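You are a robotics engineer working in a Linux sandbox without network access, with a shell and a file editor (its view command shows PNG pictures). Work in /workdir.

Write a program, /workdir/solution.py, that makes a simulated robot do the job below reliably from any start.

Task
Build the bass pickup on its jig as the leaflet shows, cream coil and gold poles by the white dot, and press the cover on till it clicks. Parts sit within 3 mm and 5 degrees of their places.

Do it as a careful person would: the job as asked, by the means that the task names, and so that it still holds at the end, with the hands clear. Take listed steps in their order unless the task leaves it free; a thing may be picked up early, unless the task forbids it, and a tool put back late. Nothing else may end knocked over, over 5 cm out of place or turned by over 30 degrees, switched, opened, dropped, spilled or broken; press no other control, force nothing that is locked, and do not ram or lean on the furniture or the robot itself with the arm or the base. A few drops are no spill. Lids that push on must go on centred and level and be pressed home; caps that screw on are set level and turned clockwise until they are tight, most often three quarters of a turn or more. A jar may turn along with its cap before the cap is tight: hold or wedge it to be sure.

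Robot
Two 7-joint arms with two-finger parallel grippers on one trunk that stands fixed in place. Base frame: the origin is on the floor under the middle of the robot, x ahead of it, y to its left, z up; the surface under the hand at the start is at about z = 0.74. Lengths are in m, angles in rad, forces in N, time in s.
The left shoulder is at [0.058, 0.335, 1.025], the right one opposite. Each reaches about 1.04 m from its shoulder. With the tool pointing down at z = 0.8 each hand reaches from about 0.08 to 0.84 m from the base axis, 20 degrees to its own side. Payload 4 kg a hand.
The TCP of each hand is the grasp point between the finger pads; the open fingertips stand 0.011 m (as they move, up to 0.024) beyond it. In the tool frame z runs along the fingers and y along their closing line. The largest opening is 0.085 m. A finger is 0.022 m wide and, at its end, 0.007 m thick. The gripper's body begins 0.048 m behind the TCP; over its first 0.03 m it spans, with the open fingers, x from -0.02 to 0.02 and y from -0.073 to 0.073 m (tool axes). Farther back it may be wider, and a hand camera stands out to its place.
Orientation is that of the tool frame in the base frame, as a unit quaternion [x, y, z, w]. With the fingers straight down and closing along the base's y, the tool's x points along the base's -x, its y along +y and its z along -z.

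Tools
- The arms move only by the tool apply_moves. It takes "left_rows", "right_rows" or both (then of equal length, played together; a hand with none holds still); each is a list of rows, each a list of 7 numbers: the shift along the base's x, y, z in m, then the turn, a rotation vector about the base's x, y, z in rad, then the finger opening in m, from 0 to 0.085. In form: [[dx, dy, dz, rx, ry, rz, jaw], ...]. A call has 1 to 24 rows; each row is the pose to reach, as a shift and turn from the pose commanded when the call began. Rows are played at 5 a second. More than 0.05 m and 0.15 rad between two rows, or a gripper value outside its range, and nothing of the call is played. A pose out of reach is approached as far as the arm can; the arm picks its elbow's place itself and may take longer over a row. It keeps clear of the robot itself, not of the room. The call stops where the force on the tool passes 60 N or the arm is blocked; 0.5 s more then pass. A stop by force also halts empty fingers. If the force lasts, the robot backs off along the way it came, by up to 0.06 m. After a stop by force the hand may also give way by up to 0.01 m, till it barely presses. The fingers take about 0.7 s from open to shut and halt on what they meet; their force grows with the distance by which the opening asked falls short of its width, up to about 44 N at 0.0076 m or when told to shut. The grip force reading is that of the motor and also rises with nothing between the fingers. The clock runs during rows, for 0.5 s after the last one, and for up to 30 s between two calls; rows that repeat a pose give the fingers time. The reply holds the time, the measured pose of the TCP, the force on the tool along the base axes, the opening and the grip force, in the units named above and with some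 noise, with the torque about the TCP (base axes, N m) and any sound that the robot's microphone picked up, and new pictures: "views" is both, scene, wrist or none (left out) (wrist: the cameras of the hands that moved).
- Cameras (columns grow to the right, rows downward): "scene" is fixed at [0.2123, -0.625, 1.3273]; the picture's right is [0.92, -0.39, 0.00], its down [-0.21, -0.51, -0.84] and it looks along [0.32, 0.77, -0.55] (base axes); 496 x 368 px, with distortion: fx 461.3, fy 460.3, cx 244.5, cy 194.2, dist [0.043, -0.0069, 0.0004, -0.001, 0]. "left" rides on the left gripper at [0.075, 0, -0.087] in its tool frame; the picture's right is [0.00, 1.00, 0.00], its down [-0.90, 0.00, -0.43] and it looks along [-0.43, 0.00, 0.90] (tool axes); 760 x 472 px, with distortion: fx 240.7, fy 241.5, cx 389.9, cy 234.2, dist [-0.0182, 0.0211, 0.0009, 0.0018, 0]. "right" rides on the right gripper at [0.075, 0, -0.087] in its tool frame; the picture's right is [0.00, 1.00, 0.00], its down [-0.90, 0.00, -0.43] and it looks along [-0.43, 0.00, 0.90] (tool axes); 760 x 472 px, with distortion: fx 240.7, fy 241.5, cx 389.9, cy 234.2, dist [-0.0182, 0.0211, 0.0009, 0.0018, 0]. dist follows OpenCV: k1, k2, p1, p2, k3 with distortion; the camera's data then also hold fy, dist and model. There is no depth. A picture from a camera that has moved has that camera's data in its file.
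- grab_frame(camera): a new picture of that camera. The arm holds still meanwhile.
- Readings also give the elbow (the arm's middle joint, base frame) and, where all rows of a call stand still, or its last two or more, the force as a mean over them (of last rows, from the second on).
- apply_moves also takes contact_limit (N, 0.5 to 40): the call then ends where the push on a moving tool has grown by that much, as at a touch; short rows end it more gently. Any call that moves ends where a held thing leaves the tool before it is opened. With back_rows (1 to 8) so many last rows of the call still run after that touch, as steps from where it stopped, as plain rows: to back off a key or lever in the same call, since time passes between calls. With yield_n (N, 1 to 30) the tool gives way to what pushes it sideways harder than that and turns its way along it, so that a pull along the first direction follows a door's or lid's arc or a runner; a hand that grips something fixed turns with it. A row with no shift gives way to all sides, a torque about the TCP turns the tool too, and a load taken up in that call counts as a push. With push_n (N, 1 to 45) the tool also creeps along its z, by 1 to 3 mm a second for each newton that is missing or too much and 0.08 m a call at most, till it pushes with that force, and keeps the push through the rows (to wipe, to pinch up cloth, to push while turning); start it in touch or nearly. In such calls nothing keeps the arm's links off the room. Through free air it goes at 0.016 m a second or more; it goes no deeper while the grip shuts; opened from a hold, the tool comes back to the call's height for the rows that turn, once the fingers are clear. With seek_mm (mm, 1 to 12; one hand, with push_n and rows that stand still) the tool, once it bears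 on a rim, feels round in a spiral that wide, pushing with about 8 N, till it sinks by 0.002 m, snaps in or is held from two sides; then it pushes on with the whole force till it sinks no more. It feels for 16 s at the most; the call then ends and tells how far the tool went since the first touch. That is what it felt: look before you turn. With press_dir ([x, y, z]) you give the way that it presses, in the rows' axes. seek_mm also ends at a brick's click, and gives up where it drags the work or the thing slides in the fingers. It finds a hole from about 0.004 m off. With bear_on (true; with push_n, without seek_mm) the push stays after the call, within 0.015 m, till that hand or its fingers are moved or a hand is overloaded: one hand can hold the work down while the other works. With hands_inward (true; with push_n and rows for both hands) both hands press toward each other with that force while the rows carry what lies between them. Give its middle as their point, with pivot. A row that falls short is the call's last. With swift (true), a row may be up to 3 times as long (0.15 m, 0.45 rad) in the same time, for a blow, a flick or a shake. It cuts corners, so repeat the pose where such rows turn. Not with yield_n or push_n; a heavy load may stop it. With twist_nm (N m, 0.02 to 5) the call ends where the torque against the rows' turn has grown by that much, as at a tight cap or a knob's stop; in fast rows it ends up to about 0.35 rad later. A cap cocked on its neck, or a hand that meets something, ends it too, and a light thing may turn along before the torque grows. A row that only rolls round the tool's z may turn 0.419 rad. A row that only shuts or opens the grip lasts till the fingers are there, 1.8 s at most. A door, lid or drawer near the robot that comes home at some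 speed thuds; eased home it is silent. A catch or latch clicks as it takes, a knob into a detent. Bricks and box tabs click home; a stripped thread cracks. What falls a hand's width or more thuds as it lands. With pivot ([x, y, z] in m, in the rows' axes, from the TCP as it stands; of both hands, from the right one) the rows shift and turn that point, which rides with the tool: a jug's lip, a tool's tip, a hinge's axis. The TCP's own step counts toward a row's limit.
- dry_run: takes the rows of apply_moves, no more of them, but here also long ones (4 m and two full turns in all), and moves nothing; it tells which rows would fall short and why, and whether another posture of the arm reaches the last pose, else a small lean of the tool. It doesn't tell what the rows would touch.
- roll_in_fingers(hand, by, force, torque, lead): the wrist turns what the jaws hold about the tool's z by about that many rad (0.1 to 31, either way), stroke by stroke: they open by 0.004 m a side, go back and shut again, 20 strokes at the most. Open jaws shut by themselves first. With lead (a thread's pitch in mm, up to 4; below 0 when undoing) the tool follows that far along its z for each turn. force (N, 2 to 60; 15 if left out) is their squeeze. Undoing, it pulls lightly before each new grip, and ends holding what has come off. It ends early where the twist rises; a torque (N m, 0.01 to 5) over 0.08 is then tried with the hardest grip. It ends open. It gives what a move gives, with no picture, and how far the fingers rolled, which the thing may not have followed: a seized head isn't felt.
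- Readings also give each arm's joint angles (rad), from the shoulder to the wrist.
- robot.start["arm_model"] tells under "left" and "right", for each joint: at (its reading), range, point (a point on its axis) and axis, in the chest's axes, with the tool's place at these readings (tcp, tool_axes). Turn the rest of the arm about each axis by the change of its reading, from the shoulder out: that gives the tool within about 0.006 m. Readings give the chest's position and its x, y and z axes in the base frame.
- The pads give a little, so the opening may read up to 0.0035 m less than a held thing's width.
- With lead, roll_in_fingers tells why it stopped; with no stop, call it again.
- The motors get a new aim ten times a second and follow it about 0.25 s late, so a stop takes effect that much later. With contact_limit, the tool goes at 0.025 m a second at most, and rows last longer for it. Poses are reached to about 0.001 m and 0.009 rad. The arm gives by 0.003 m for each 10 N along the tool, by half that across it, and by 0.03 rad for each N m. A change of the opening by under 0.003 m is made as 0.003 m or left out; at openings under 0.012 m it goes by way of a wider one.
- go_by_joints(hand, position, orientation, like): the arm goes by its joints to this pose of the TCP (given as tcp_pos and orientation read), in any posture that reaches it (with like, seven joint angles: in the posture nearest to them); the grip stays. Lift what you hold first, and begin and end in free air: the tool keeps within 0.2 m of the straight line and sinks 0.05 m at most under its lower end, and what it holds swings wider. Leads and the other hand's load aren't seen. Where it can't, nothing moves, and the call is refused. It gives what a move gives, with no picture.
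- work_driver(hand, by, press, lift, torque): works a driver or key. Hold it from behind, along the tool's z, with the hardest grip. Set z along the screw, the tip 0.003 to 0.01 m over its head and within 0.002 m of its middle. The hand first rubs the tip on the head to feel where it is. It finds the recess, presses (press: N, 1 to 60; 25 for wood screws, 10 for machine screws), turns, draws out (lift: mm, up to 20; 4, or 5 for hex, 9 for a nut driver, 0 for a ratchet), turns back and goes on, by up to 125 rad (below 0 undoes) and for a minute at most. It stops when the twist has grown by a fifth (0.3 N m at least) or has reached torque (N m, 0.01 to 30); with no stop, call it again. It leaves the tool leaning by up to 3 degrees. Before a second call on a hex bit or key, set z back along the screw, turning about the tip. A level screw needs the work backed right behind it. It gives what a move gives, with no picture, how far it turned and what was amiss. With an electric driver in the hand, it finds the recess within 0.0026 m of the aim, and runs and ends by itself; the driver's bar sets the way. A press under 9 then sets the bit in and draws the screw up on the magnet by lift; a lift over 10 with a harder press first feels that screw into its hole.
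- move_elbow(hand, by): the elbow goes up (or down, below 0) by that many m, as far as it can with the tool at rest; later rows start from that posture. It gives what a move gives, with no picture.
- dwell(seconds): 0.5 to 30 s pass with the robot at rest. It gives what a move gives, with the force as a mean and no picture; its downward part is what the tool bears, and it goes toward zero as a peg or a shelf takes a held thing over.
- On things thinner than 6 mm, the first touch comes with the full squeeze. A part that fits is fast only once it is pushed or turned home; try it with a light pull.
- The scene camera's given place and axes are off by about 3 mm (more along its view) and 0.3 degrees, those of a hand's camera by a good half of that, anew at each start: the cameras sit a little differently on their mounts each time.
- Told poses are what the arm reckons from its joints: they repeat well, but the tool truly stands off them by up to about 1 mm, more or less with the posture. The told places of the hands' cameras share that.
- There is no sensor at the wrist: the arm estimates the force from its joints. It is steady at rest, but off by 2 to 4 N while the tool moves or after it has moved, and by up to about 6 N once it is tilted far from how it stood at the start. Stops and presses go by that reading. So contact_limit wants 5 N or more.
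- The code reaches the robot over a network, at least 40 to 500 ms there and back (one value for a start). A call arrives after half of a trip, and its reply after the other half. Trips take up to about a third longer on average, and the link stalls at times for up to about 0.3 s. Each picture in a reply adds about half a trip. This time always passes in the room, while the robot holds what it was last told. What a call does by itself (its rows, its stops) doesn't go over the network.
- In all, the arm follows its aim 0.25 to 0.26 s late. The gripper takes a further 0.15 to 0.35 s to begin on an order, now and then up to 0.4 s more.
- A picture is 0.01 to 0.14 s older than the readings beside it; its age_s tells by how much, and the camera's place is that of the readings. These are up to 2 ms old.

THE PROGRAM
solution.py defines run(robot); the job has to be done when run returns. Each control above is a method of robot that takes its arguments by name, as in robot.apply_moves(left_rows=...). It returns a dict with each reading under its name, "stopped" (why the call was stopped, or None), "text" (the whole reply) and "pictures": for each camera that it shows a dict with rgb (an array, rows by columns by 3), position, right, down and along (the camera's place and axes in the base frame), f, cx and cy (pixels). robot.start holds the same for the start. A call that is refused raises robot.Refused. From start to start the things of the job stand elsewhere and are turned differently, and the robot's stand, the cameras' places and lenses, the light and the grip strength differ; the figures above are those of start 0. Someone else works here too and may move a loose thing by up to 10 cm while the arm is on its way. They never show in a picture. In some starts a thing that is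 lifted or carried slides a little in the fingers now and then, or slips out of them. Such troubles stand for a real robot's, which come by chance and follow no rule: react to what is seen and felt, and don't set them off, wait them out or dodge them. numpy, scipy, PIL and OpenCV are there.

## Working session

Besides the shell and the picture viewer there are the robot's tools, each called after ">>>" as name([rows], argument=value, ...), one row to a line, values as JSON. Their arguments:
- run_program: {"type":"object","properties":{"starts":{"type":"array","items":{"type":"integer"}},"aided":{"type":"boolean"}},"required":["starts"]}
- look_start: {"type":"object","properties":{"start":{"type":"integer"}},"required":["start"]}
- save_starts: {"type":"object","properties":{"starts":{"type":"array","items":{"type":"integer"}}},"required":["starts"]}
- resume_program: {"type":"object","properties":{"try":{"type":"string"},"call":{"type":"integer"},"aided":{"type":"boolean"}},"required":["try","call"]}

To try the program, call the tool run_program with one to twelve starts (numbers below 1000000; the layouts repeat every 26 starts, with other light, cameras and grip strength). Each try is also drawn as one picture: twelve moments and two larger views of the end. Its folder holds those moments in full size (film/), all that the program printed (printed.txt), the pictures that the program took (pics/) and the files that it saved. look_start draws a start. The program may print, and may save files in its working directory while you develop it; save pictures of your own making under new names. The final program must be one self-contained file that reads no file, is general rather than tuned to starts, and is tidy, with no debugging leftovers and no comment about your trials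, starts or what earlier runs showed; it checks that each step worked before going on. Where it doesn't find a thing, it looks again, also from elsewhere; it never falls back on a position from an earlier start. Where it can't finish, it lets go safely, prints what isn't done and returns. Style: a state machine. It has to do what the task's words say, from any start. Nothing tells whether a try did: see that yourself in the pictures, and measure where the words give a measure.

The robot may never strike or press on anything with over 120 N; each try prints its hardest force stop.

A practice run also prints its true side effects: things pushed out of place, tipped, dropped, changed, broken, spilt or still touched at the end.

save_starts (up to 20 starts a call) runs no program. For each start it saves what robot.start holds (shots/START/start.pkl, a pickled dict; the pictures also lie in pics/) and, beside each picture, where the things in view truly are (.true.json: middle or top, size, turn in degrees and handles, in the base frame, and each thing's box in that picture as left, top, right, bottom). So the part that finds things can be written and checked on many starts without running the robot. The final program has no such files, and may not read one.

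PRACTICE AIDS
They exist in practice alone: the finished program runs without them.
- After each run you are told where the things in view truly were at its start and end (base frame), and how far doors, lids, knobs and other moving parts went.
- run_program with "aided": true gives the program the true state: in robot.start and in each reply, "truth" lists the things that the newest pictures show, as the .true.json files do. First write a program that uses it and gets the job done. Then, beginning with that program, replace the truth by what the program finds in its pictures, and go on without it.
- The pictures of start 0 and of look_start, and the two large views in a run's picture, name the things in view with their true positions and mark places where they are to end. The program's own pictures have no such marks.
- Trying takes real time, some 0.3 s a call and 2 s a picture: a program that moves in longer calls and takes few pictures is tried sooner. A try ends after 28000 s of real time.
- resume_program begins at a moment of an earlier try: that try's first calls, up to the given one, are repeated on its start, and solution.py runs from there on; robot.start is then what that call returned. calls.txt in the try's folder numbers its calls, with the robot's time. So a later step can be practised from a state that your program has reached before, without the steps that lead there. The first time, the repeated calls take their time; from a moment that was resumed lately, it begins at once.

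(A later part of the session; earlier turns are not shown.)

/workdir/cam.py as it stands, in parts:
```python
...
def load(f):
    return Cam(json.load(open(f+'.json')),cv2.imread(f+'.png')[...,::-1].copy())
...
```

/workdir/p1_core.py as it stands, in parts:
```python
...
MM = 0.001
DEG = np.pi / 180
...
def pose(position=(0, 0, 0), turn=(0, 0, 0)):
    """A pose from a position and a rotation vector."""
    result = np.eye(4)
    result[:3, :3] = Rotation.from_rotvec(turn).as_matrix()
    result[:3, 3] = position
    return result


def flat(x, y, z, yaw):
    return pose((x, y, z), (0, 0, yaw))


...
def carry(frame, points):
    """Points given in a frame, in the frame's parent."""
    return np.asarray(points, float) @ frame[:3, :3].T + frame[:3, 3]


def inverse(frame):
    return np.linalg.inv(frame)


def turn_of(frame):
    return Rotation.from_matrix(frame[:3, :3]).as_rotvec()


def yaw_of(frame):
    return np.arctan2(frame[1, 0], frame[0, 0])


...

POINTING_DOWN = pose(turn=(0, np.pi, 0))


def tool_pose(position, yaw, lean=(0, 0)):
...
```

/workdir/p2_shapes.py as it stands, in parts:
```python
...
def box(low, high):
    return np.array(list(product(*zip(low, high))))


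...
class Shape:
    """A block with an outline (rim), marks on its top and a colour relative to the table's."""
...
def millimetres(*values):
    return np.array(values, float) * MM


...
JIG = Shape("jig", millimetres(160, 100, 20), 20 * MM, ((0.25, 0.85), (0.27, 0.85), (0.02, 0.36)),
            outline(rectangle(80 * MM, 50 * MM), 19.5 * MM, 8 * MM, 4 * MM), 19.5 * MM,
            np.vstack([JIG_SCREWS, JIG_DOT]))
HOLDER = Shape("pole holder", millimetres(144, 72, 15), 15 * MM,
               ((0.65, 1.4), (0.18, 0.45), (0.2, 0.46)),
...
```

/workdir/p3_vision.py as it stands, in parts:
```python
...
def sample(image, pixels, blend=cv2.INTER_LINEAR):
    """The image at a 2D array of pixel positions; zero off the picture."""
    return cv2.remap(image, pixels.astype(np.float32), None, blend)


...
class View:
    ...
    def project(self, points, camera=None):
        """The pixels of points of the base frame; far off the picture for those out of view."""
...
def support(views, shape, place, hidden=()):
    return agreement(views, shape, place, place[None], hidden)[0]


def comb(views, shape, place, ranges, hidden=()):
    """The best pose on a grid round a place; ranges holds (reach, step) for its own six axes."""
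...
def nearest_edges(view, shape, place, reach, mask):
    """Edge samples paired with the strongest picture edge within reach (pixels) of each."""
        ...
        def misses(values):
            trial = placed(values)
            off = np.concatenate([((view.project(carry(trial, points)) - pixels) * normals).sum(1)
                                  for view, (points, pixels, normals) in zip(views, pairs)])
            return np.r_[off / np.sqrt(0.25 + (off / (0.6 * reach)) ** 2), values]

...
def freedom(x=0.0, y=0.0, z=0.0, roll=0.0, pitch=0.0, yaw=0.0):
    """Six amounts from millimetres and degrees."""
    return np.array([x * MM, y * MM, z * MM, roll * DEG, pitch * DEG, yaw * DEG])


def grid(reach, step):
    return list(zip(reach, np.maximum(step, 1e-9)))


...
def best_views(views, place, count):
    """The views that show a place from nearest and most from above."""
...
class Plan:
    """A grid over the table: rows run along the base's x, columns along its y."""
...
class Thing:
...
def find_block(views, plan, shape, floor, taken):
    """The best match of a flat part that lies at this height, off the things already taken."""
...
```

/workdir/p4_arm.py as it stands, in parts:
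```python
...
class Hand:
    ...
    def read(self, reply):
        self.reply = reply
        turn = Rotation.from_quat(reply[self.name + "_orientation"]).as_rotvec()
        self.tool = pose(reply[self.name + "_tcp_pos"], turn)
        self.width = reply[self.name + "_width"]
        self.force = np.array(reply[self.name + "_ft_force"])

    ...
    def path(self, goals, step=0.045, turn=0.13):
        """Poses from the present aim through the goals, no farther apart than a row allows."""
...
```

```bash
cd /workdir && cat p3_vision.py p4_arm.py
```

```text
# --------------------------------------------------------------------------------------
# Pictures
# --------------------------------------------------------------------------------------

def sample(image, pixels, blend=cv2.INTER_LINEAR):
    """The image at a 2D array of pixel positions; zero off the picture."""
    return cv2.remap(image, pixels.astype(np.float32), None, blend)


def likeness(tones, colour):
    """From 0 to 1: how well tones lie in the ranges of a colour."""
    low, high = np.array(colour, np.float32).T
    return np.clip(0.5 + np.minimum(tones - low, high - tones) / (0.12, 0.06, 0.06), 0, 1).min(-1)


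class View:
    """A picture from a hand's camera, with the hand as it stood then."""

    def __init__(self, picture, hand):
        self.hand, self.tool, self.width = hand, hand.tool, hand.width
        self.rgb = np.asarray(picture["rgb"], np.float32)
        self.focal = np.array([picture["f"], picture.get("fy", picture["f"])])
        self.middle = np.array([picture["cx"], picture["cy"]])
        self.dist = np.array(picture.get("dist", np.zeros(5)), float)

    @property
    def camera(self):
        return self.tool @ self.hand.mount

    def project(self, points, camera=None):
        """The pixels of points of the base frame; far off the picture for those out of view."""
        camera = self.camera if camera is None else camera
        local = (np.asarray(points) - camera[:3, 3]) @ camera[:3, :3]
        depth = np.maximum(local[..., 2], 1e-4)
        x, y = np.clip(local[..., 0] / depth, -3, 3), np.clip(local[..., 1] / depth, -3, 3)
        k1, k2, p1, p2, k3 = self.dist
        r2 = x * x + y * y
        capped = np.minimum(r2, 4.0)
        scale = 1 + capped * (k1 + capped * (k2 + capped * k3))
        return np.stack([x * scale + 2 * p1 * x * y + p2 * (r2 + 2 * x * x),
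                         y * scale + 2 * p2 * x * y + p1 * (r2 + 2 * y * y)],
                        -1) * self.focal + self.middle

    def mask_without(self, hulls, mask):
        """A copy of the mask with the pictures of these convex bodies cut out."""
        mask = mask.copy()
        for hull in hulls:
            corners = cv2.convexHull(np.round(self.project(hull)).astype(np.int32))
            cv2.fillConvexPoly(mask, corners, 0)
        return mask

    @cached_property
    def clear(self):
        """1 where the gripper does not cover the picture."""
        mask = np.zeros(self.rgb.shape[:2], np.float32)
        palm = self.project(carry(self.tool, (0, 0, -40 * MM)))[1]
        mask[3:int(palm), 3:-3] = 1
        mask = self.mask_without([carry(self.tool, hull) for hull in finger_hulls(self.width)], mask)
        return cv2.erode(mask, np.ones((3, 3), np.uint8))

    @cached_property
    def tones(self):
        """Brightness, red over green and green over blue, all relative to the table's grey."""
        rgb = cv2.GaussianBlur(self.rgb, (0, 0), 0.7)
        pixels = rgb[::4, ::4][self.clear[::4, ::4] > 0]
        peak = pixels.max(1)
        grey = pixels[(peak - pixels.min(1) < 0.3 * peak) & (peak > 50)]
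        rgb = rgb / np.median(grey if len(grey) > 100 else pixels + 1, 0)
        bright = rgb.mean(2)
        return np.dstack([bright, (rgb[..., 0] - rgb[..., 1]) / (bright + 0.02),
                          (rgb[..., 1] - rgb[..., 2]) / (bright + 0.02)]).astype(np.float32)

    @cached_property
    def grain(self):
        return edge_field(self.rgb, 0.7)


def edge_field(rgb, blur):
    """Each pixel's edge direction as a doubled angle, 1 long on clear edges, 0 on plain areas."""
    level = np.sqrt(cv2.GaussianBlur(rgb, (0, 0), blur) + 10)
    gx, gy = (cv2.Sobel(level, -1, dx, 1 - dx) / 8 for dx in (1, 0))
    xx, yy, xy = (gx * gx).mean(2), (gy * gy).mean(2), (gx * gy).mean(2)
    return np.dstack([xx - yy, 2 * xy]) / (xx + yy + 0.012)[..., None]


# --------------------------------------------------------------------------------------
# Fitting shapes to pictures
# --------------------------------------------------------------------------------------

def edges_in(view, shape, place, mask):
    """The shape's edge samples that are open to the view, their pixels and outward normals."""
    edges = shape.edges(carry(inverse(place), view.camera[:3, 3]))
    pixels, along, out = (view.project(carry(place, edges[:, :3] + 1e-4 * shift))
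                          for shift in (0, edges[:, 3:6], edges[:, 6:9]))
    normals = (along - pixels)[:, ::-1] * (1, -1)
    normals /= np.linalg.norm(normals, axis=1, keepdims=True) + 1e-12
    normals *= np.where(((out - pixels) * normals).sum(1) < 0, -1, 1)[:, None]
    shown = sample(mask, pixels[None])[0] > 0.99
    return edges[shown], pixels[shown], normals[shown]


def agreement(views, shape, place, trials, hidden=()):
    """For each trial pose near a place: how well the pictures' edges bear it out (up to 1)."""
    total, count = np.zeros(len(trials)), 0
    for view in views:
        edges, _, normals = edges_in(view, shape, place, view.mask_without(hidden, view.clear))
        if len(edges):
            points = edges[:, :3] @ trials[:, :3, :3].transpose(0, 2, 1) + trials[:, None, :3, 3]
            doubled = np.column_stack([normals[:, 0] ** 2 - normals[:, 1] ** 2, 2 * normals.prod(1)])
            total += (sample(view.grain, view.project(points)) * doubled).sum((1, 2))
            count += len(edges)
    return total / max(count, 20)


def support(views, shape, place, hidden=()):
    return agreement(views, shape, place, place[None], hidden)[0]


def comb(views, shape, place, ranges, hidden=()):
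    """The best pose on a grid round a place; ranges holds (reach, step) for its own six axes."""
    steps = np.array(list(product(*(np.arange(-round(reach / step), round(reach / step) + 1) * step
                                    for reach, step in ranges))))
    moves = np.tile(np.eye(4), (len(steps), 1, 1))
    moves[:, :3, :3], moves[:, :3, 3] = Rotation.from_rotvec(steps[:, 3:]).as_matrix(), steps[:, :3]
    trials = place @ moves
    return trials[np.argmax(agreement(views, shape, place, trials, hidden))]


def nearest_edges(view, shape, place, reach, mask):
    """Edge samples paired with the strongest picture edge within reach (pixels) of each."""
    edges, pixels, normals = edges_in(view, shape, place, mask)
    if not len(edges):
        return edges[:, :3], pixels, normals
    offsets = np.arange(-reach - 0.75, reach + 0.76, 0.25)
    profile = sample(view.rgb, pixels[:, None] + normals[:, None] * offsets[:, None], cv2.INTER_CUBIC)
    fall = profile[:, :-4] - profile[:, 4:]
    strength = np.where(edges[:, 9:] == 0, np.linalg.norm(fall, axis=2),
                        fall.sum(2) * edges[:, 9:] / np.sqrt(3))
    peak = strength.argmax(1)
    good = (peak > 0) & (peak < strength.shape[1] - 1) & (strength.max(1) > 6)
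    before, at, after = (strength[good, peak[good] + step] for step in (-1, 0, 1))
    found = offsets[peak[good] + 2] + 0.125 * (before - after) / np.minimum(before - 2 * at + after, -1e-6)
    return edges[good, :3], pixels[good] + normals[good] * found[:, None], normals[good]


def refine(views, shape, place, spread, hidden=(), reaches=(2.5, 1.5, 1.25), expected=None):
    """Fits a pose to the edges; spread is how far it may stray from the expected, by axis."""
    expected = place if expected is None else expected
    masks = [view.mask_without(hidden, view.clear) for view in views]
    spread = np.maximum(spread, 1e-7)
    offset = inverse(expected) @ place
    guess = np.r_[offset[:3, 3], turn_of(offset)] / spread

    def placed(values):
        return expected @ pose(*np.split(values * spread, 2))

    for reach in reaches:
        pairs = [nearest_edges(view, shape, placed(guess), reach, mask)
                 for view, mask in zip(views, masks)]

        def misses(values):
            trial = placed(values)
            off = np.concatenate([((view.project(carry(trial, points)) - pixels) * normals).sum(1)
                                  for view, (points, pixels, normals) in zip(views, pairs)])
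            return np.r_[off / np.sqrt(0.25 + (off / (0.6 * reach)) ** 2), values]

        guess = least_squares(misses, guess, max_nfev=12).x
    return placed(guess)


def freedom(x=0.0, y=0.0, z=0.0, roll=0.0, pitch=0.0, yaw=0.0):
    """Six amounts from millimetres and degrees."""
    return np.array([x * MM, y * MM, z * MM, roll * DEG, pitch * DEG, yaw * DEG])


def grid(reach, step):
    return list(zip(reach, np.maximum(step, 1e-9)))


def colour_share(views, shape, place, colour):
    """How much of the middle line of a thing's top has this colour, in the view that shows most."""
    line = np.zeros((21, 3))
    if isinstance(shape, Pole):
        line[:, 2] = np.linspace(8 * MM, POLE_LENGTH, len(line))
    else:
        line[:, 0], line[:, 2] = np.linspace(-0.36, 0.36, len(line)) * shape.size[0], shape.face
        line[:, 1] = np.resize((-0.36, 0.36), len(line)) * min(shape.size[1], 22 * MM)
    shares = [0.0]
    for view in views:
        pixels = view.project(carry(place, line))[None]
        shown = sample(view.clear, pixels)[0] > 0.99
        if shown.sum() > 5:
            shares.append(likeness(sample(view.tones, pixels)[0][shown], colour).mean())
    return max(shares)


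def best_views(views, place, count):
    """The views that show a place from nearest and most from above."""
    around = carry(place, box((-0.012, -0.012, 0), (0.012, 0.012, 0.02)))
    rated = []
    for view in views:
        ray = view.camera[:3, 3] - place[:3, 3]
        if sample(view.clear, view.project(around)[None]).min() > 0.99:
            rated.append((np.linalg.norm(ray) ** 2 / ray[2], len(rated), view))
    return [view for *_, view in sorted(rated)[:count]]


# --------------------------------------------------------------------------------------
# Finding things on the table
# --------------------------------------------------------------------------------------

class Plan:
    """A grid over the table: rows run along the base's x, columns along its y."""

    def __init__(self, low, high, cell):
        self.low, self.cell = np.array(low), cell
        self.xy = np.dstack(np.meshgrid(np.arange(low[0], high[0], cell),
                                        np.arange(low[1], high[1], cell), indexing="ij"))

    def seen(self, view, z):
        """The pixel of each cell at this height, and how well the view shows it."""
        points = np.dstack([self.xy, np.full(self.xy.shape[:2], z)])
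        pixels = view.project(points).astype(np.float32)
        ray = view.camera[:3, 3] - points
        steep = ray[..., 2] / np.linalg.norm(ray, axis=2)
        shown = sample(cv2.erode(view.clear, np.ones((7, 7), np.uint8)), pixels)
        return pixels, (shown * np.where(steep > 0.5, steep ** 4, 0)).astype(np.float32)

    def blend(self, views, z, layer):
        """The mean over the views of layer(view, pixels)."""
        total, weights = 0, 0.05
        for view in views:
            pixels, weight = self.seen(view, z)
            if weight.any():
                values = np.atleast_3d(layer(view, pixels))
                total, weights = total + values * weight[..., None], weights + weight[..., None]
        return (total / weights).astype(np.float32)

    def cells(self, points):
        """Column and row of points of the base frame."""
        return ((np.asarray(points)[..., :2] - self.low) / self.cell)[..., ::-1]

    def cover(self, image, points, value):
        corners = cv2.convexHull(np.round(self.cells(points)).astype(np.int32))
        cv2.fillConvexPoly(image, corners, value)

    def peaks(self, score, apart, floor, count):
        """The strongest local maxima, as (row, column)."""
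        size = 2 * int(apart / self.cell) + 1
        top = (score >= cv2.dilate(score, np.ones((size, size), np.uint8))) & (score > floor)
        return sorted(zip(*np.nonzero(top)), key=lambda cell: -score[cell])[:count]


@dataclass(eq=False)
class Thing:
    shape: Shape
    place: np.ndarray

    def corners(self, margin=0.0):
        return carry(self.place, self.shape.corners(margin))

    @property
    def middle(self):
        return carry(self.place, (0, 0, self.shape.size[2] / 2))


def find_block(views, plan, shape, floor, taken):
    """The best match of a flat part that lies at this height, off the things already taken."""
    tint = plan.blend(views, floor + shape.face,
                      lambda view, pixels: likeness(sample(view.tones, pixels), shape.colour))[..., 0]
    for thing in taken:
        plan.cover(tint, thing.corners(), 0)
    reach = int((shape.size[0] / 2 + 12 * MM) / plan.cell)
    x, y = np.mgrid[-reach:reach + 1, -reach:reach + 1] * plan.cell
    yaws, scores = np.arange(0, np.pi, 7.5 * DEG), []
    for yaw in yaws:
        outside = np.maximum(abs(x * np.cos(yaw) + y * np.sin(yaw)) - shape.size[0] / 2,
                             abs(y * np.cos(yaw) - x * np.sin(yaw)) - shape.size[1] / 2)
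        inner, border = outside < 0, (outside > MM) & (outside < 8 * MM)
        scores.append(cv2.filter2D(tint, -1, inner / inner.sum() - border / border.sum(),
                                   borderType=cv2.BORDER_CONSTANT))
    best, found = 0.4, None
    for cell in plan.peaks(np.max(scores, 0), 15 * MM, 0.2, 4):
        place = flat(*plan.xy[cell], floor, yaws[np.argmax([score[cell] for score in scores])])
        near = best_views(views, place, 3)
        if near:
            place = comb(near, shape, place, grid(freedom(7.5, 4.5, yaw=7.5), freedom(1.5, 1.5, yaw=1.5)))
            place = refine(near, shape, place, freedom(3, 3, yaw=3))
            merit = support(near, shape, place)
            if merit > best and colour_share(near, shape, place, shape.colour) > 0.3:
                best, found = merit, Thing(shape, place)
    return found


# --------------------------------------------------------------------------------------
# Arms
# --------------------------------------------------------------------------------------

OPEN = 0.085


def tip_length(width):
    """How far the fingertips stand beyond the TCP at this opening."""
    return np.interp(width, [0, 0.022, 0.035, 0.05, 0.06, 0.07, 0.085],
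                     [0.024, 0.024, 0.0231, 0.021, 0.0189, 0.0163, 0.0112])


class Hand:
    """One arm: its readings, the pose that it was last told, and its moves."""

    def __init__(self, robot, name):
        self.robot, self.name = robot, name
        self.side = 1 if name == "left" else -1
        self.mount_error = np.eye(4)
        self.read(robot.start)
        self.aim, self.jaw = self.tool, min(self.width, OPEN)

    def read(self, reply):
        self.reply = reply
        turn = Rotation.from_quat(reply[self.name + "_orientation"]).as_rotvec()
        self.tool = pose(reply[self.name + "_tcp_pos"], turn)
        self.width = reply[self.name + "_width"]
        self.force = np.array(reply[self.name + "_ft_force"])

    def angles(self, tool):
        """Yaw and lean of a pose, the yaw unwound into the range of this wrist."""
        yaw, lean = tool_angles(tool)
        middle = self.side * 110 * DEG
        return middle + wrapped(yaw - middle), lean

    def path(self, goals, step=0.045, turn=0.13):
        """Poses from the present aim through the goals, no farther apart than a row allows."""
        poses, start = [], self.aim
        for goal in goals:
            (yaw0, lean0), (yaw1, lean1) = self.angles(start), self.angles(goal)
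            shift = goal[:3, 3] - start[:3, 3]
            angle = np.hypot(yaw1 - yaw0, np.linalg.norm(lean1 - lean0)) * (1 + 0.4 * max(
                np.linalg.norm(lean0), np.linalg.norm(lean1)))
            count = max(1, int(np.ceil(max(np.linalg.norm(shift) / step, angle / turn))))
            poses += [tool_pose(start[:3, 3] + share * shift, yaw0 + share * (yaw1 - yaw0),
                                lean0 + share * (lean1 - lean0))
                      for share in np.arange(1, count + 1) / count]
            start = goal
        return poses

    def rows(self, poses):
        return [[*map(float, p[:3, 3] - self.aim[:3, 3]),
                 *map(float, turn_of(p @ inverse(self.aim))), float(self.jaw)] for p in poses]

    def follow(self, reply, poses):
        """Takes in the reply to a call that played these poses; tells whether it got through."""
        start = self.aim
        self.read(reply)
        off = self.tool[:3, 3] - poses[-1][:3, 3]
        arrived = (not reply["stopped"] and np.linalg.norm(off) < 4 * MM
                   and np.linalg.norm(turn_of(self.tool @ inverse(poses[-1]))) < 0.03)
        if arrived:
            self.aim = poses[-1]
            return True
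        line = poses[-1][:3, 3] - start[:3, 3]
        share = (self.tool[:3, 3] - start[:3, 3]) @ line / max(line @ line, 1e-10)
        self.aim = shifted(start, np.clip(share, 0, 1) * line)
        if (np.linalg.norm(self.aim[:3, 3] - self.tool[:3, 3]) > 2 * MM
                or np.linalg.norm(turn_of(self.tool @ inverse(self.aim))) > 0.02):
            self.aim = self.tool
        return False

    def move(self, *goals, jaw=None, step=0.045, rest=0, look=False, **options):
        """Goes through the goals in straight lines; tells whether it got to the last one."""
        if jaw is not None:
            self.jaw = float(np.clip(jaw, 0, OPEN))
        poses = self.path(goals or [self.aim], step)
        poses += poses[-1:] * max(rest, look)
        while poses:
            batch, poses = poses[:22], poses[22:]
            shown = {"views": "wrist"} if look and not poses else {}
            reply = self.robot.apply_moves(**{self.name + "_rows": self.rows(batch)},
                                           **shown, **options)
            if not self.follow(reply, batch):
                return False
        return True

    def look(self, *goals, **options):
        """Goes through the goals and takes a picture where the hand ends."""
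        self.move(*goals, look=True, **options)
        pictures = self.reply.get("pictures") or {}
        if self.name not in pictures:
            pictures = self.robot.grab_frame(camera=self.name)["pictures"]
        return View(pictures[self.name], self)
```

```bash
cd /workdir && cat dev_log.py dev_load.py dev_collect.py t5.py crop.py; head -60 lst.txt
```

```text
import pickle as _pk
_LOG = []
TAG = ['']
_vinit = View.__init__
def _logged(self, picture, hand):
    _vinit(self, picture, hand)
    self.index = len(_LOG)
    _LOG.append(dict(tag=TAG[0], hand=hand.name, tool=hand.tool, width=hand.width, mount=hand.mount_error.copy(),
                     position=list(picture['position']), time=hand.reply.get('time'), truth=hand.reply.get('truth')))
    _pk.dump(_LOG, open('views.pkl', 'wb'))
View.__init__ = _logged
import pickle,json,glob,cv2,numpy as np,os
class FakeHand:
    def __init__(s,name): s.name=name; s.side=1 if name=='left' else -1; s.mount_error=np.eye(4)
def load_run(S,d,mount=False):
    meta=pickle.load(open(d+'/views.pkl','rb'))
    J=[(f,json.load(open(f))) for f in sorted(glob.glob(d+'/pics/*.json'),key=lambda f:int(os.path.basename(f).split('_')[0])) if 'true' not in f and 'scene' not in f]
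    H={n:FakeHand(n) for n in('left','right')}; V=[]; used=set()
    for m in meta:
        f,j=next((f,j) for f,j in J if f not in used and m['hand'] in f and np.allclose(j['position'],m['position'],atol=1e-6)); used.add(f)
        j=dict(j); j['rgb']=cv2.imread(f[:-5]+'.png')[...,::-1]
        h=H[m['hand']]; h.tool=m['tool']; h.width=m['width']
        if mount: h.mount_error=m['mount']
        v=S.View(j,h); v.meta=m; v.tag=m['tag']; v.file=f[:-5]+'.png'; V.append(v)
    return H,V
def run(robot):
    L,R=Hand(robot,'left'),Hand(robot,'right')
    hold=[t for t in robot.start['truth'] if t['name']=='pole holder'][0]['centre']
    jig=np.array([hold[0]+.015,hold[1]+.165,.76])
    def both(a,b):
        pa,pb=L.path([a]),R.path([b]); n=max(len(pa),len(pb))+1
        pa+=pa[-1:]*(n-len(pa)); pb+=pb[-1:]*(n-len(pb))
        r=robot.apply_moves(left_rows=L.rows(pa),right_rows=R.rows(pb),views='wrist')
        ok=[L.follow(r,pa),R.follow(r,pb)]
        if not all(ok): print(ok,r['stopped'])
        View(r['pictures']['left'],L); View(r['pictures']['right'],R)
    TAG[0]='survey'
    for ys,xs in (((.30,-.10),(0,1,2)),((.10,-.30),(2,1,0))):
        for k in xs:
            x,lean=((.42,0),(.56,0),(.72,.2))[k]
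            both(tool_pose((x,ys[0],.875),0,(lean,0)),tool_pose((x,ys[1],.875),0,(lean,0)))
    for h,o in ((L,R),(R,L)):
        o.move(tool_pose((.40,o.side*.42,.95),0))
        sh=np.array([.058,.335*h.side])
        def near(p):
            d=p[:2]-sh; n=np.linalg.norm(d)
            return np.r_[sh+d*min(1,.70/n),p[2]]
        TAG[0]='calib'
        for yaw,z in ((0,.815),(90,.815),(180,.815),(90,.88)):
            yaw=yaw*DEG*h.side
            p=jig+np.array([np.cos(yaw),np.sin(yaw),0])*.055; p[2]=z
            h.look(tool_pose(near(p),yaw))
        p=jig+[-.03,h.side*.04,0]; 
        a=tool_pose([p[0],p[1],.80],h.side*90*DEG)
        h.move(a,jaw=0.02,rest=2)
        ok=h.move(raised(a,-.022),step=.0015,contact_limit=6)
        print('touch',h.name,h.tool[2,3],h.force,ok)
        h.move(raised(a,.06),jaw=OPEN)
import p1_core as S, sys
from dev_load import *
from scipy.optimize import least_squares
from scipy.spatial.transform import Rotation as Rot
from fit0 import circ
M=np.vstack([circ((a*69,b*39,.2),3.5,16) for a in(-1,1) for b in(-1,1)]+[circ((0,38,0),7,32)])*[1e-3,1e-3,1e-3,1,1,1]
def find(v,cam,W,T,r):
    uv=v.project(W,cam); t=v.project(W+T*1e-4,cam)-uv; t/=np.linalg.norm(t,axis=1)[:,None]+1e-9; n=np.c_[-t[:,1],t[:,0]]
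    s=np.arange(-r-.5,r+.51,.25); m=(uv[:,None]+n[:,None]*s[None,:,None]).astype(np.float32)
    pr=cv2.remap(v.rgb,m[...,0],m[...,1],cv2.INTER_CUBIC).sum(2)
    g=(pr[:,4:]-pr[:,:-4])*-1; s=s[2:-2]
    k=np.clip(g.argmax(1),1,len(s)-2); i=np.arange(len(k))
    a,b,c=g[i,k-1],g[i,k],g[i,k+1]; d=np.clip(.5*(a-c)/np.minimum(a-2*b+c,-1e-6),-1,1)
    ok=(b>20)&(uv[:,0]>r+2)&(uv[:,0]<758-r)&(uv[:,1]>r+2)&((uv[:,1]<265)|((abs(uv[:,0]-390)<70)&(uv[:,1]<380)))
    return uv+n*(s[k]+d*.25)[:,None],n,ok*1.
for d in sorted(glob.glob('runs/00[78]_*')):
  H,V=load_run(S,d); hold=[t for t in V[0].meta['truth']+V[3].meta['truth']+V[12].meta['truth'] if t['name']=='pole holder'][0]['centre']
  for h in H:
    Vs=[v for v in V if v.tag=='calib' and v.hand.name==h]
    out=[]
    for mode in (0,1,2):
        def cam(v,x):
            nom=S.pose((.075,0,-.0875),(-.348,-.349,1.545))
            c=v.told.copy()
            if mode==1: c=v.tool@nom
            if mode==2: c[:3,3]=(v.tool@nom)[:3,3]
            return c@S.pose(x[:3]*1e-3,x[3:6]*1e-3)
        def ws(x):
            J=S.flat(x[6]*1e-3,x[7]*1e-3,.76,x[8]*1e-3); return S.carry(J,M[:,:3]),M[:,3:]@J[:3,:3].T
        x=np.r_[np.zeros(6),hold[0]*1e3+15.5,hold[1]*1e3+165,1571]
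        for r in (9,7,5,3,2,1.5,1.5):
            O=[find(v,cam(v,x),*ws(x),r) for v in Vs]
            f=lambda x:np.concatenate([((v.project(ws(x)[0],cam(v,x))-u)*n).sum(1)*w for v,(u,n,w) in zip(Vs,O)]+[x[:6]*.05])
            x=least_squares(f,x,loss='cauchy',f_scale=r/4).x
        e=f(x)[:-6]; out.append(f'{np.median(abs(e[e!=0])):.3f} {np.round(x[6:]-[hold[0]*1e3,hold[1]*1e3,1570.8],1)}')
        if mode==1: out.append(str(np.round(x[:6],1)))
    print(d[9:],h,*out)
import cv2,numpy as np,sys
def crop(f,x0,y0,x1,y1,s):
    a=cv2.imread(f); return cv2.resize(a[y0:y1,x0:x1],None,fx=s,fy=s,interpolation=cv2.INTER_CUBIC)
def tile(L,n,out):
    h=max(i.shape[0] for i in L); w=max(i.shape[1] for i in L)
    L=[np.pad(i,((0,h-i.shape[0]),(0,w-i.shape[1]),(0,0))) for i in L]
    while len(L)%n: L.append(np.zeros_like(L[0]))
    cv2.imwrite(out,np.vstack([np.hstack(L[i:i+n]) for i in range(0,len(L),n)]))
== 0 [0.4839, 0.2483, 1.0652] [0.449, -0.1013, 1.0732] [ 0.2123 -0.625   1.3273]
    black coil [0.713, 0.117, 0.746] [0.086, 0.022, 0.013] 52.0 0 [0.74, 0.753]
    brass base plate [0.43, 0.239, 0.749] [0.12, 0.05, 0.018] 160.0 0 [0.74, 0.757]
    cream coil [0.607, 0.268, 0.746] [0.086, 0.022, 0.013] 177.0 0 [0.74, 0.753]
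    ferrite bar [0.404, 0.07, 0.743] [0.064, 0.012, 0.006] 92.0 0 [0.74, 0.746]
    gold pole piece [0.398, -0.053, 0.751] [0.01, 0.01, 0.022] 13.0 0 [0.74, 0.762]
    gold pole piece [0.492, 0.006, 0.751] [0.01, 0.01, 0.022] -131.0 0 [0.74, 0.762]
    gold pole piece [0.526, 0.172, 0.751] [0.01, 0.01, 0.022] -147.0 0 [0.74, 0.762]
    gold pole piece [0.686, -0.168, 0.751] [0.01, 0.01, 0.022] -69.0 0 [0.74, 0.762]
    pickup cover [0.71, -0.058, 0.751] [0.092, 0.05, 0.021] 178.0 0 [0.74, 0.761]
    pole holder [0.573, -0.13, 0.747] [0.144, 0.072, 0.015] 0.0 0 [0.74, 0.755]
    silver pole piece [0.464, 0.068, 0.751] [0.01, 0.01, 0.022] 156.0 0 [0.74, 0.762]
    silver pole piece [0.47, -0.202, 0.751] [0.01, 0.01, 0.022] 155.0 0 [0.74, 0.762]
    silver pole piece [0.52, -0.202, 0.751] [0.01, 0.01, 0.022] -104.0 0 [0.74, 0.762]
    silver pole piece [0.645, 0.078, 0.751] [0.01, 0.01, 0.022] -160.0 0 [0.74, 0.762]
== 1 [0.42, 0.1871, 1.0841] [0.526, -0.1342, 0.9903] [0.1462 0.6719 1.4302]
    black coil [0.719, 0.192, 0.746] [0.086, 0.022, 0.013] 154.0 0 [0.74, 0.753]
    brass base plate [0.469, 0.155, 0.749] [0.12, 0.05, 0.018] -113.0 0 [0.74, 0.757]
    cream coil [0.596, 0.274, 0.746] [0.086, 0.022, 0.013] -118.0 0 [0.74, 0.753]
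    ferrite bar [0.598, -0.01, 0.743] [0.064, 0.012, 0.006] -6.0 0 [0.74, 0.746]
    gold pole piece [0.447, -0.062, 0.751] [0.01, 0.01, 0.022] 63.0 0 [0.74, 0.762]
    gold pole piece [0.494, -0.033, 0.751] [0.01, 0.01, 0.022] 32.0 0 [0.74, 0.762]
    gold pole piece [0.582, 0.018, 0.751] [0.01, 0.01, 0.022] 68.0 0 [0.74, 0.762]
    gold pole piece [0.726, -0.019, 0.751] [0.01, 0.01, 0.022] 32.0 0 [0.74, 0.762]
    knurled nut [0.571, -0.449, 0.791] [0.017, 0.017, 0.006] -90.0 0 [0.788, 0.794]
    pickup cover [0.773, -0.158, 0.751] [0.092, 0.05, 0.021] 10.0 0 [0.74, 0.761]
    pole holder [0.623, -0.08, 0.747] [0.144, 0.072, 0.015] 0.0 0 [0.74, 0.755]
    silver pole piece [0.523, 0.039, 0.751] [0.01, 0.01, 0.022] 100.0 0 [0.74, 0.762]
    silver pole piece [0.535, -0.118, 0.751] [0.01, 0.01, 0.022] -66.0 0 [0.74, 0.762]
    silver pole piece [0.557, 0.088, 0.751] [0.01, 0.01, 0.022] -9.0 0 [0.74, 0.762]
    silver pole piece [0.627, -0.001, 0.756] [0.01, 0.01, 0.022] 74.0 15 [0.744, 0.768]
    switch tip [0.571, -0.449, 0.806] [0.012, 0.012, 0.021] -90.0 0 [0.796, 0.817]
== 2 [0.4911, 0.2324, 1.0438] [0.4396, -0.1358, 1.0876] [ 0.2946 -0.5589  1.4883]
    black coil [0.58, 0.206, 0.746] [0.086, 0.022, 0.013] 46.0 0 [0.74, 0.753]
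    brass base plate [0.431, -0.004, 0.749] [0.12, 0.05, 0.018] -111.0 0 [0.74, 0.757]
    cream coil [0.475, 0.253, 0.746] [0.086, 0.022, 0.013] 105.0 0 [0.74, 0.753]
    ferrite bar [0.691, 0.12, 0.743] [0.064, 0.012, 0.006] -171.0 0 [0.74, 0.746]
    gold pole piece [0.342, -0.216, 0.751] [0.01, 0.01, 0.022] -17.0 0 [0.74, 0.762]
    gold pole piece [0.506, 0.081, 0.751] [0.01, 0.01, 0.022] 54.0 0 [0.74, 0.762]
    gold pole piece [0.744, 0.079, 0.751] [0.01, 0.01, 0.022] 14.0 0 [0.74, 0.762]
    gold pole piece [0.75, 0.115, 0.751] [0.01, 0.01, 0.022] 45.0 0 [0.74, 0.762]
    pickup cover [0.713, -0.044, 0.751] [0.092, 0.05, 0.021] -137.0 0 [0.74, 0.761]
    pole holder [0.573, -0.18, 0.747] [0.144, 0.072, 0.015] 0.0 0 [0.74, 0.755]
    silver pole piece [0.455, 0.166, 0.751] [0.01, 0.01, 0.022] 97.0 0 [0.74, 0.762]
    silver pole piece [0.562, 0.139, 0.751] [0.01, 0.01, 0.022] -156.0 0 [0.74, 0.762]
    silver pole piece [0.596, 0.108, 0.751] [0.01, 0.01, 0.022] -35.0 0 [0.74, 0.762]
    silver pole piece [0.727, -0.183, 0.751] [0.01, 0.01, 0.022] -2.0 0 [0.74, 0.762]
== 3 [0.5028, 0.2049, 0.9867] [0.4846, -0.2453, 1.0615] [0.3493 0.7    1.4551]
    black coil [0.737, 0.134, 0.746] [0.086, 0.022, 0.013] 146.0 0 [0.74, 0.753]
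    brass base plate [0.532, 0.206, 0.749] [0.12, 0.05, 0.018] 38.0 0 [0.74, 0.757]
    cream coil [0.704, 0.241, 0.746] [0.086, 0.022, 0.013] -75.0 0 [0.74, 0.753]
    ferrite bar [0.642, 0.272, 0.743] [0.064, 0.012, 0.006] -64.0 0 [0.74, 0.746]
    gold pole piece [0.375, -0.05, 0.751] [0.01, 0.01, 0.022] 8.0 0 [0.74, 0.762]
    gold pole piece [0.548, 0.092, 0.751] [0.01, 0.01, 0.022] -12.0 0 [0.74, 0.762]
    gold pole piece [0.701, -0.051, 0.751] [0.01, 0.01, 0.022] 127.0 0 [0.74, 0.762]
    gold pole piece [0.734, 0.061, 0.751] [0.01, 0.01, 0.022] -92.0 0 [0.74, 0.762]
    knurled nut [0.571, -0.499, 0.791] [0.017, 0.017, 0.006] -90.0 0 [0.788, 0.794]
    pickup cover [0.754, -0.038, 0.751] [0.092, 0.05, 0.021] -89.0 0 [0.74, 0.761]
    pole holder [0.623, -0.13, 0.747] [0.144, 0.072, 0.015] 0.0 0 [0.74, 0.755]
    silver pole piece [0.462, 0.041, 0.751] [0.01, 0.01, 0.022] -179.0 0 [0.74, 0.762]
```

View /workdir/start0/pics/000_scene.png

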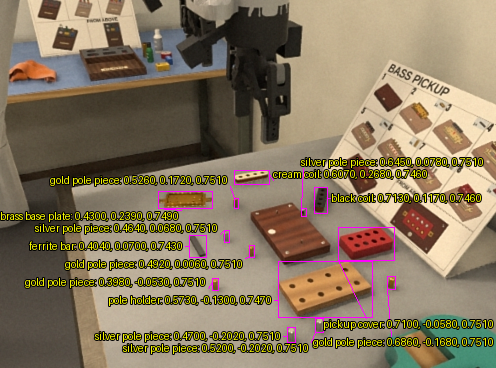

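```bash
cd /workdir && ls runs runs/008_start26 runs/008_start26/pics | head -100; cat t7.py; ls v | head -80
```

```text
runs:
002_start1
004_start0
005_start0
006_start0
007_start1
007_start8
008_start26
008_start28
008_start29
008_start30
008_start31
008_start33
008_start36
008_start41
009_start41

runs/008_start26:
calls.txt
film
film.png
pics
printed.txt
solution.py
views.pkl

runs/008_start26/pics:
000_left.json
000_left.png
000_right.json
000_right.png
000_scene.json
000_scene.png
001_left.json
001_left.png
001_right.json
001_right.png
002_left.json
002_left.png
002_right.json
002_right.png
003_left.json
003_left.png
003_right.json
003_right.png
005_left.json
005_left.png
005_right.json
005_right.png
006_left.json
006_left.png
006_right.json
006_right.png
007_left.json
007_left.png
007_right.json
007_right.png
010_left.json
010_left.png
011_left.json
011_left.png
013_left.json
013_left.png
014_left.json
014_left.png
022_right.json
022_right.png
023_right.json
023_right.png
025_right.json
025_right.png
026_right.json
026_right.png
import sys,time
exec(open('p1_core.py').read()+open('p2_shapes.py').read()+open('p3_vision.py').read())
S=sys.modules['__main__']
from dev_load import *
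from crop import tile
H,V=load_run(S,'runs/008_start26')
L=[]
h=H['left']; h.mount=pose((.075,0,-.0875),(-.348,-.349,1.545))@pose((-.0021,.0005,-.0012),(-.0007,-.0028,.0036))
for f,w in zip(sorted(glob.glob('runs/006_start0/pics/*.png'))[3:],(85.1,60.3,40.3,20.4,10.4,0)):
    j=json.load(open(f[:-4]+'.json')); j['rgb']=cv2.imread(f)[...,::-1]; h.width=w*MM
    h.mount=pose((.075,0,-.0875),(-.348,-.349,1.545))@pose((.0006,.0025,.0015),(.0006,.0036,.0046))
    v=View(j,h); im=np.clip(v.rgb[...,::-1]*1.5,0,255).astype(np.uint8); c=v.clear.astype(np.uint8); im[(cv2.dilate(c,np.ones((3,3)))-c)>0]=(0,255,0); L.append(im[220:440,60:720])
tile(L,2,'v/a.png')
a.png
b.png
scenes0.png
scenes1.png
scenes2.png
```

```bash
cd /workdir && cat > dev_load.py <<'EOF'
import pickle,json,glob,cv2,numpy as np,os
class FakeHand:
    def __init__(s,name): s.name=name; s.side=1 if name=='left' else -1; s.mount=None
def load_run(S,d,mount=False):
    meta=pickle.load(open(d+'/views.pkl','rb'))
    J=[(f,json.load(open(f))) for f in sorted(glob.glob(d+'/pics/*.json'),key=lambda f:int(os.path.basename(f).split('_')[0])) if 'true' not in f and 'scene' not in f]
    H={n:FakeHand(n) for n in('left','right')}; V=[]; used=set()
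    for m in meta:
        f,j=next((f,j) for f,j in J if f not in used and m['hand'] in os.path.basename(f) and np.allclose(j['position'],m['position'],atol=1e-6)); used.add(f)
        j=dict(j); j['rgb']=cv2.imread(f[:-5]+'.png')[...,::-1]
        h=H[m['hand']]; h.tool=m['tool']; h.width=m['width']
        if h.mount is None: h.mount=h.told_mount=S.inverse(h.tool)@S.camera_pose(j)
        if mount: h.mount=m['mount']
        v=S.View(j,h); v.meta=m; v.tag=m['tag']; v.file=f[:-5]+'.png'; V.append(v)
    return H,V
def layout(n):
    import re
    out=[];on=False
    for l in open('/workdir/lst.txt'):
        if l.startswith('=='): on=int(l.split()[1])==n%26; continue
        if on:
            m=re.match(r'\s*(.*?) (\[.*?\]) (\[.*?\]) (\S+) (\S+)',l); out.append((m[1],np.array(eval(m[2])),float(m[4]),float(m[5])))
    return out
EOF
python - <<'EOF'
import re
s=open('/workdir/p3_vision.py').read()
s=s.replace('''class View:
    """A picture''','''def camera_pose(picture):
    """The camera's pose as the robot tells it."""
    axes = np.column_stack([picture[axis] for axis in ("right", "down", "along")])
    return pose(picture["position"], Rotation.from_matrix(axes).as_rotvec())


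class View:
    """A picture''')
s=s.replace('''        def misses(values):
            trial = placed(values)
            off = np.concatenate([((view.project(carry(trial, points)) - pixels) * normals).sum(1)
                                  for view, (points, pixels, normals) in zip(views, pairs)])
            return np.r_[off / np.sqrt(0.25 + (off / (0.6 * reach)) ** 2), values]

        guess = least_squares(misses, guess, max_nfev=12).x
    return placed(guess)
''','''        guess = least_squares(lambda values: np.r_[misses(views, pairs, placed(values), reach), values],
                              guess, max_nfev=12).x
    return placed(guess)
''')
s=s.replace('''def refine(views''','''def misses(views, pairs, place, reach):
    """How far each edge sample lies from its picture edge; large misses count for little."""
    off = np.concatenate([((view.project(carry(place, points)) - pixels) * normals).sum(1)
                          for view, (points, pixels, normals) in zip(views, pairs)])
    return off / np.sqrt(0.25 + (off / (0.6 * reach)) ** 2)


def refine(views''')
s+='''

def find_jig(views, plan, floor):
    """The jig, turned so that its dot lies on its own +y side."""
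    jig = find_block(views, plan, JIG, floor, [], slack=8)
    if jig:
        def whiteness(place):
            spot = carry(place, box(millimetres(-6, 32, 20), millimetres(6, 44, 20)) * 1.0)
            return sum(sample(view.tones, view.project(spot)[None])[0, :, 0].max()
                       for view in best_views(views, place, 4))
        jig.place = max((jig.place, jig.place @ HALF_TURN), key=whiteness)
    return jig


def calibrate(hand, views, jig):
    """Fits the camera's mount and the jig's place to the jig's marks; tells how well they fit."""
    pairs = []
    for view in views:
        place = comb([view], JIG, jig.place, grid(freedom(12, 12, yaw=2), freedom(0.75, 0.75, yaw=1)))
        place = refine([view], JIG_MARKS, place, freedom(2, 2, 4, 0.5, 0.5, 1), reaches=(4, 3, 2))
        pairs.append(nearest_edges(view, JIG_MARKS, place, 1.5, view.clear))
    spread = np.r_[freedom(3, 3, 3, 0.4, 0.4, 0.4), 10 * MM, 10 * MM, 3 * DEG]

    def placed(values):
        shift = values * spread
        hand.mount = hand.told_mount @ pose(shift[:3], shift[3:6])
        return jig.place @ flat(shift[6], shift[7], 0, shift[8])

    guess = np.zeros(len(spread))
    for reach in (20, 4, 1.5, 1.25):
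        guess = least_squares(lambda values: np.r_[misses(views, pairs, placed(values), reach), values],
                              guess, max_nfev=20).x
        if reach < 5:
            pairs = [nearest_edges(view, JIG_MARKS, placed(guess), 1.5, view.clear) for view in views]
    jig.place = placed(guess)
    return support(views, JIG_MARKS, jig.place)
'''
s=s.replace("def find_block(views, plan, shape, floor, taken):","def find_block(views, plan, shape, floor, taken, slack=0):")
s=s.replace("near = best_views(views, place, 3)","near = best_views(views, place, 1 if slack else 3)")
open('/workdir/p3_vision.py','w').write(s)
s=open('/workdir/p2_shapes.py').read()
s=s.replace('''HOLDER = Shape(''','''JIG_MARKS = Shape("jig's marks", JIG.size, JIG.face, JIG.colour, np.zeros((0, 10)), 0.0, JIG.marks)
HOLDER = Shape(''')
open('/workdir/p2_shapes.py','w').write(s)
s=open('/workdir/p1_core.py').read()
s=s.replace('''POINTING_DOWN = pose(turn=(0, np.pi, 0))
''','''POINTING_DOWN = pose(turn=(0, np.pi, 0))
HALF_TURN = pose(turn=(0, 0, np.pi))
''')
open('/workdir/p1_core.py','w').write(s)
EOF
cat > t8.py <<'EOF'
import sys,time
exec(open('p1_core.py').read()+open('p2_shapes.py').read()+open('p3_vision.py').read())
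S=sys.modules['__main__']
from dev_load import *
cache={}
for d in sorted(glob.glob('runs/00[78]_*')):
    n=int(d.split('start')[1]); H,V=load_run(S,d); T=layout(n)
    hold=[t for t in T if t[0]=='pole holder'][0][1]
    sv=[v for v in V if v.tag=='survey']; plan=Plan((.25,-.5),(.95,.5),2*MM)
    t=time.time(); jig=find_jig(sv,plan,.74); t=time.time()-t
    def rel(p): return np.round(np.r_[(p[:2,3]-hold[:2])*1e3,yaw_of(p)/DEG],2)
    print(n,'jig',rel(jig.place),round(t,1),end=' ')
    for h in H.values():
        j=Thing(JIG,jig.place); t=time.time()
        m=calibrate(h,[v for v in V if v.tag=='calib' and v.hand is h],j)
        e=inverse(h.told_mount)@h.mount
        print('|',round(m,2),rel(j.place),np.round(np.r_[e[:3,3],turn_of(e)]*1e3,1),round(time.time()-t,1),end=' ')
        cache[d,h.name]=h.mount; cache[d,'jig']=j.place
    for name,shape in (('pole holder',HOLDER),):pass
    print()
pickle.dump(cache,open('calib.pkl','wb'))
EOF
python t8.py
```

```text
1 jig [ 14.15 163.79  89.8 ] 1.0 | 0.93 [ 14.91 165.63  89.97] [ 1.2  0.5 -2.9 -2.1 -2.8 -2.7] 0.6 | 0.88 [ 14.69 165.26  90.1 ] [-0.  -1.4  0.7  1.7  2.7  0.2] 0.5 
8 jig [ 14.41 165.07  90.05] 0.8 | 0.94 [ 14.85 164.99  90.1 ] [ 0.3  0.4  1.1  0.7 -1.  -0.9] 0.6 | 0.91 [ 14.64 164.86  90.24] [-1.8 -0.1 -0.3  5.6  3.9 -0.7] 0.5 
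26 jig [ 14.05 166.59  89.85] 0.8 | 0.93 [ 15.09 165.14  89.9 ] [-1.3  0.3 -1.2 -2.7 -1.4  0.6] 0.5 | 0.9 [ 14.86 164.96  90.13] [-0.6 -1.2 -4.4 -1.1  1.6  1.2] 0.5 
28 jig [ 15.65 166.46  90.36] 0.9 | 0.92 [ 15.37 164.85  90.31] [-0.3 -0.6 -2.1 -6.5 -2.1 -1.1] 0.5 | 0.89 [ 15.2  165.09  90.24] [-1.3 -1.7 -0.2 -4.7  0.6 -0.1] 0.5 
29 jig [ 12.39 167.5  -90.  ] 0.8 | 0.57 [ 15.   165.39 -89.93] [ 0.9  1.7 -0.6 -0.8 -4.9 -3.9] 0.5 | 0.54 [ 14.96 165.6  -89.92] [ 0.2 -0.1 -1.  -0.4 -1.5 -4.3] 0.4 
30 jig [ 14.42 164.59  89.94] 0.8 | 0.91 [ 14.94 165.62  89.92] [-1.   1.  -2.2 -0.1 -2.2 -0.1] 0.5 | 0.92 [ 14.9  165.62  90.03] [ 1.6 -0.6  1.3 -3.1  1.3  2. ] 0.5 
31 jig [ 16.63 162.75  89.91] 0.8 | 0.94 [ 15.27 165.43  89.78] [ 1.   1.6 -4.3  1.9  1.5  5.8] 0.5 | 0.92 [ 15.27 165.3   90.  ] [ 1.3 -1.8 -2.6 -4.4  0.4  0.4] 0.5 
33 jig [ 15.36 165.15  89.97] 0.8 | 0.92 [ 15.14 166.52  90.1 ] [ 2.9 -0.2  0.1 -2.1 -5.2 -3.4] 0.5 | 0.92 [ 14.74 165.42  90.01] [ 0.  -2.   2.8 -6.2 -1.6 -1.3] 0.5 
36 jig [ 13.77 166.66  90.06] 0.8 | 0.92 [ 15.16 165.19  89.97] [-0.3  0.6 -2.5 -0.9 -0.4 -0.4] 0.4 | 0.91 [ 14.89 165.28  90.07] [-1.4 -0.2  2.3 -5.6  0.2 -0.8] 0.4 
41 jig [ 13.88 164.26  90.2 ] 0.8 | 0.94 [ 14.41 166.22  90.21] [ 0.9  0.3 -2.  -2.   0.9 -1.4] 0.4 | 0.93 [ 15.3  163.97  90.07] [-0.3 -0.7 -3.3  1.2 -0.9 -1.4] 0.5 
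```

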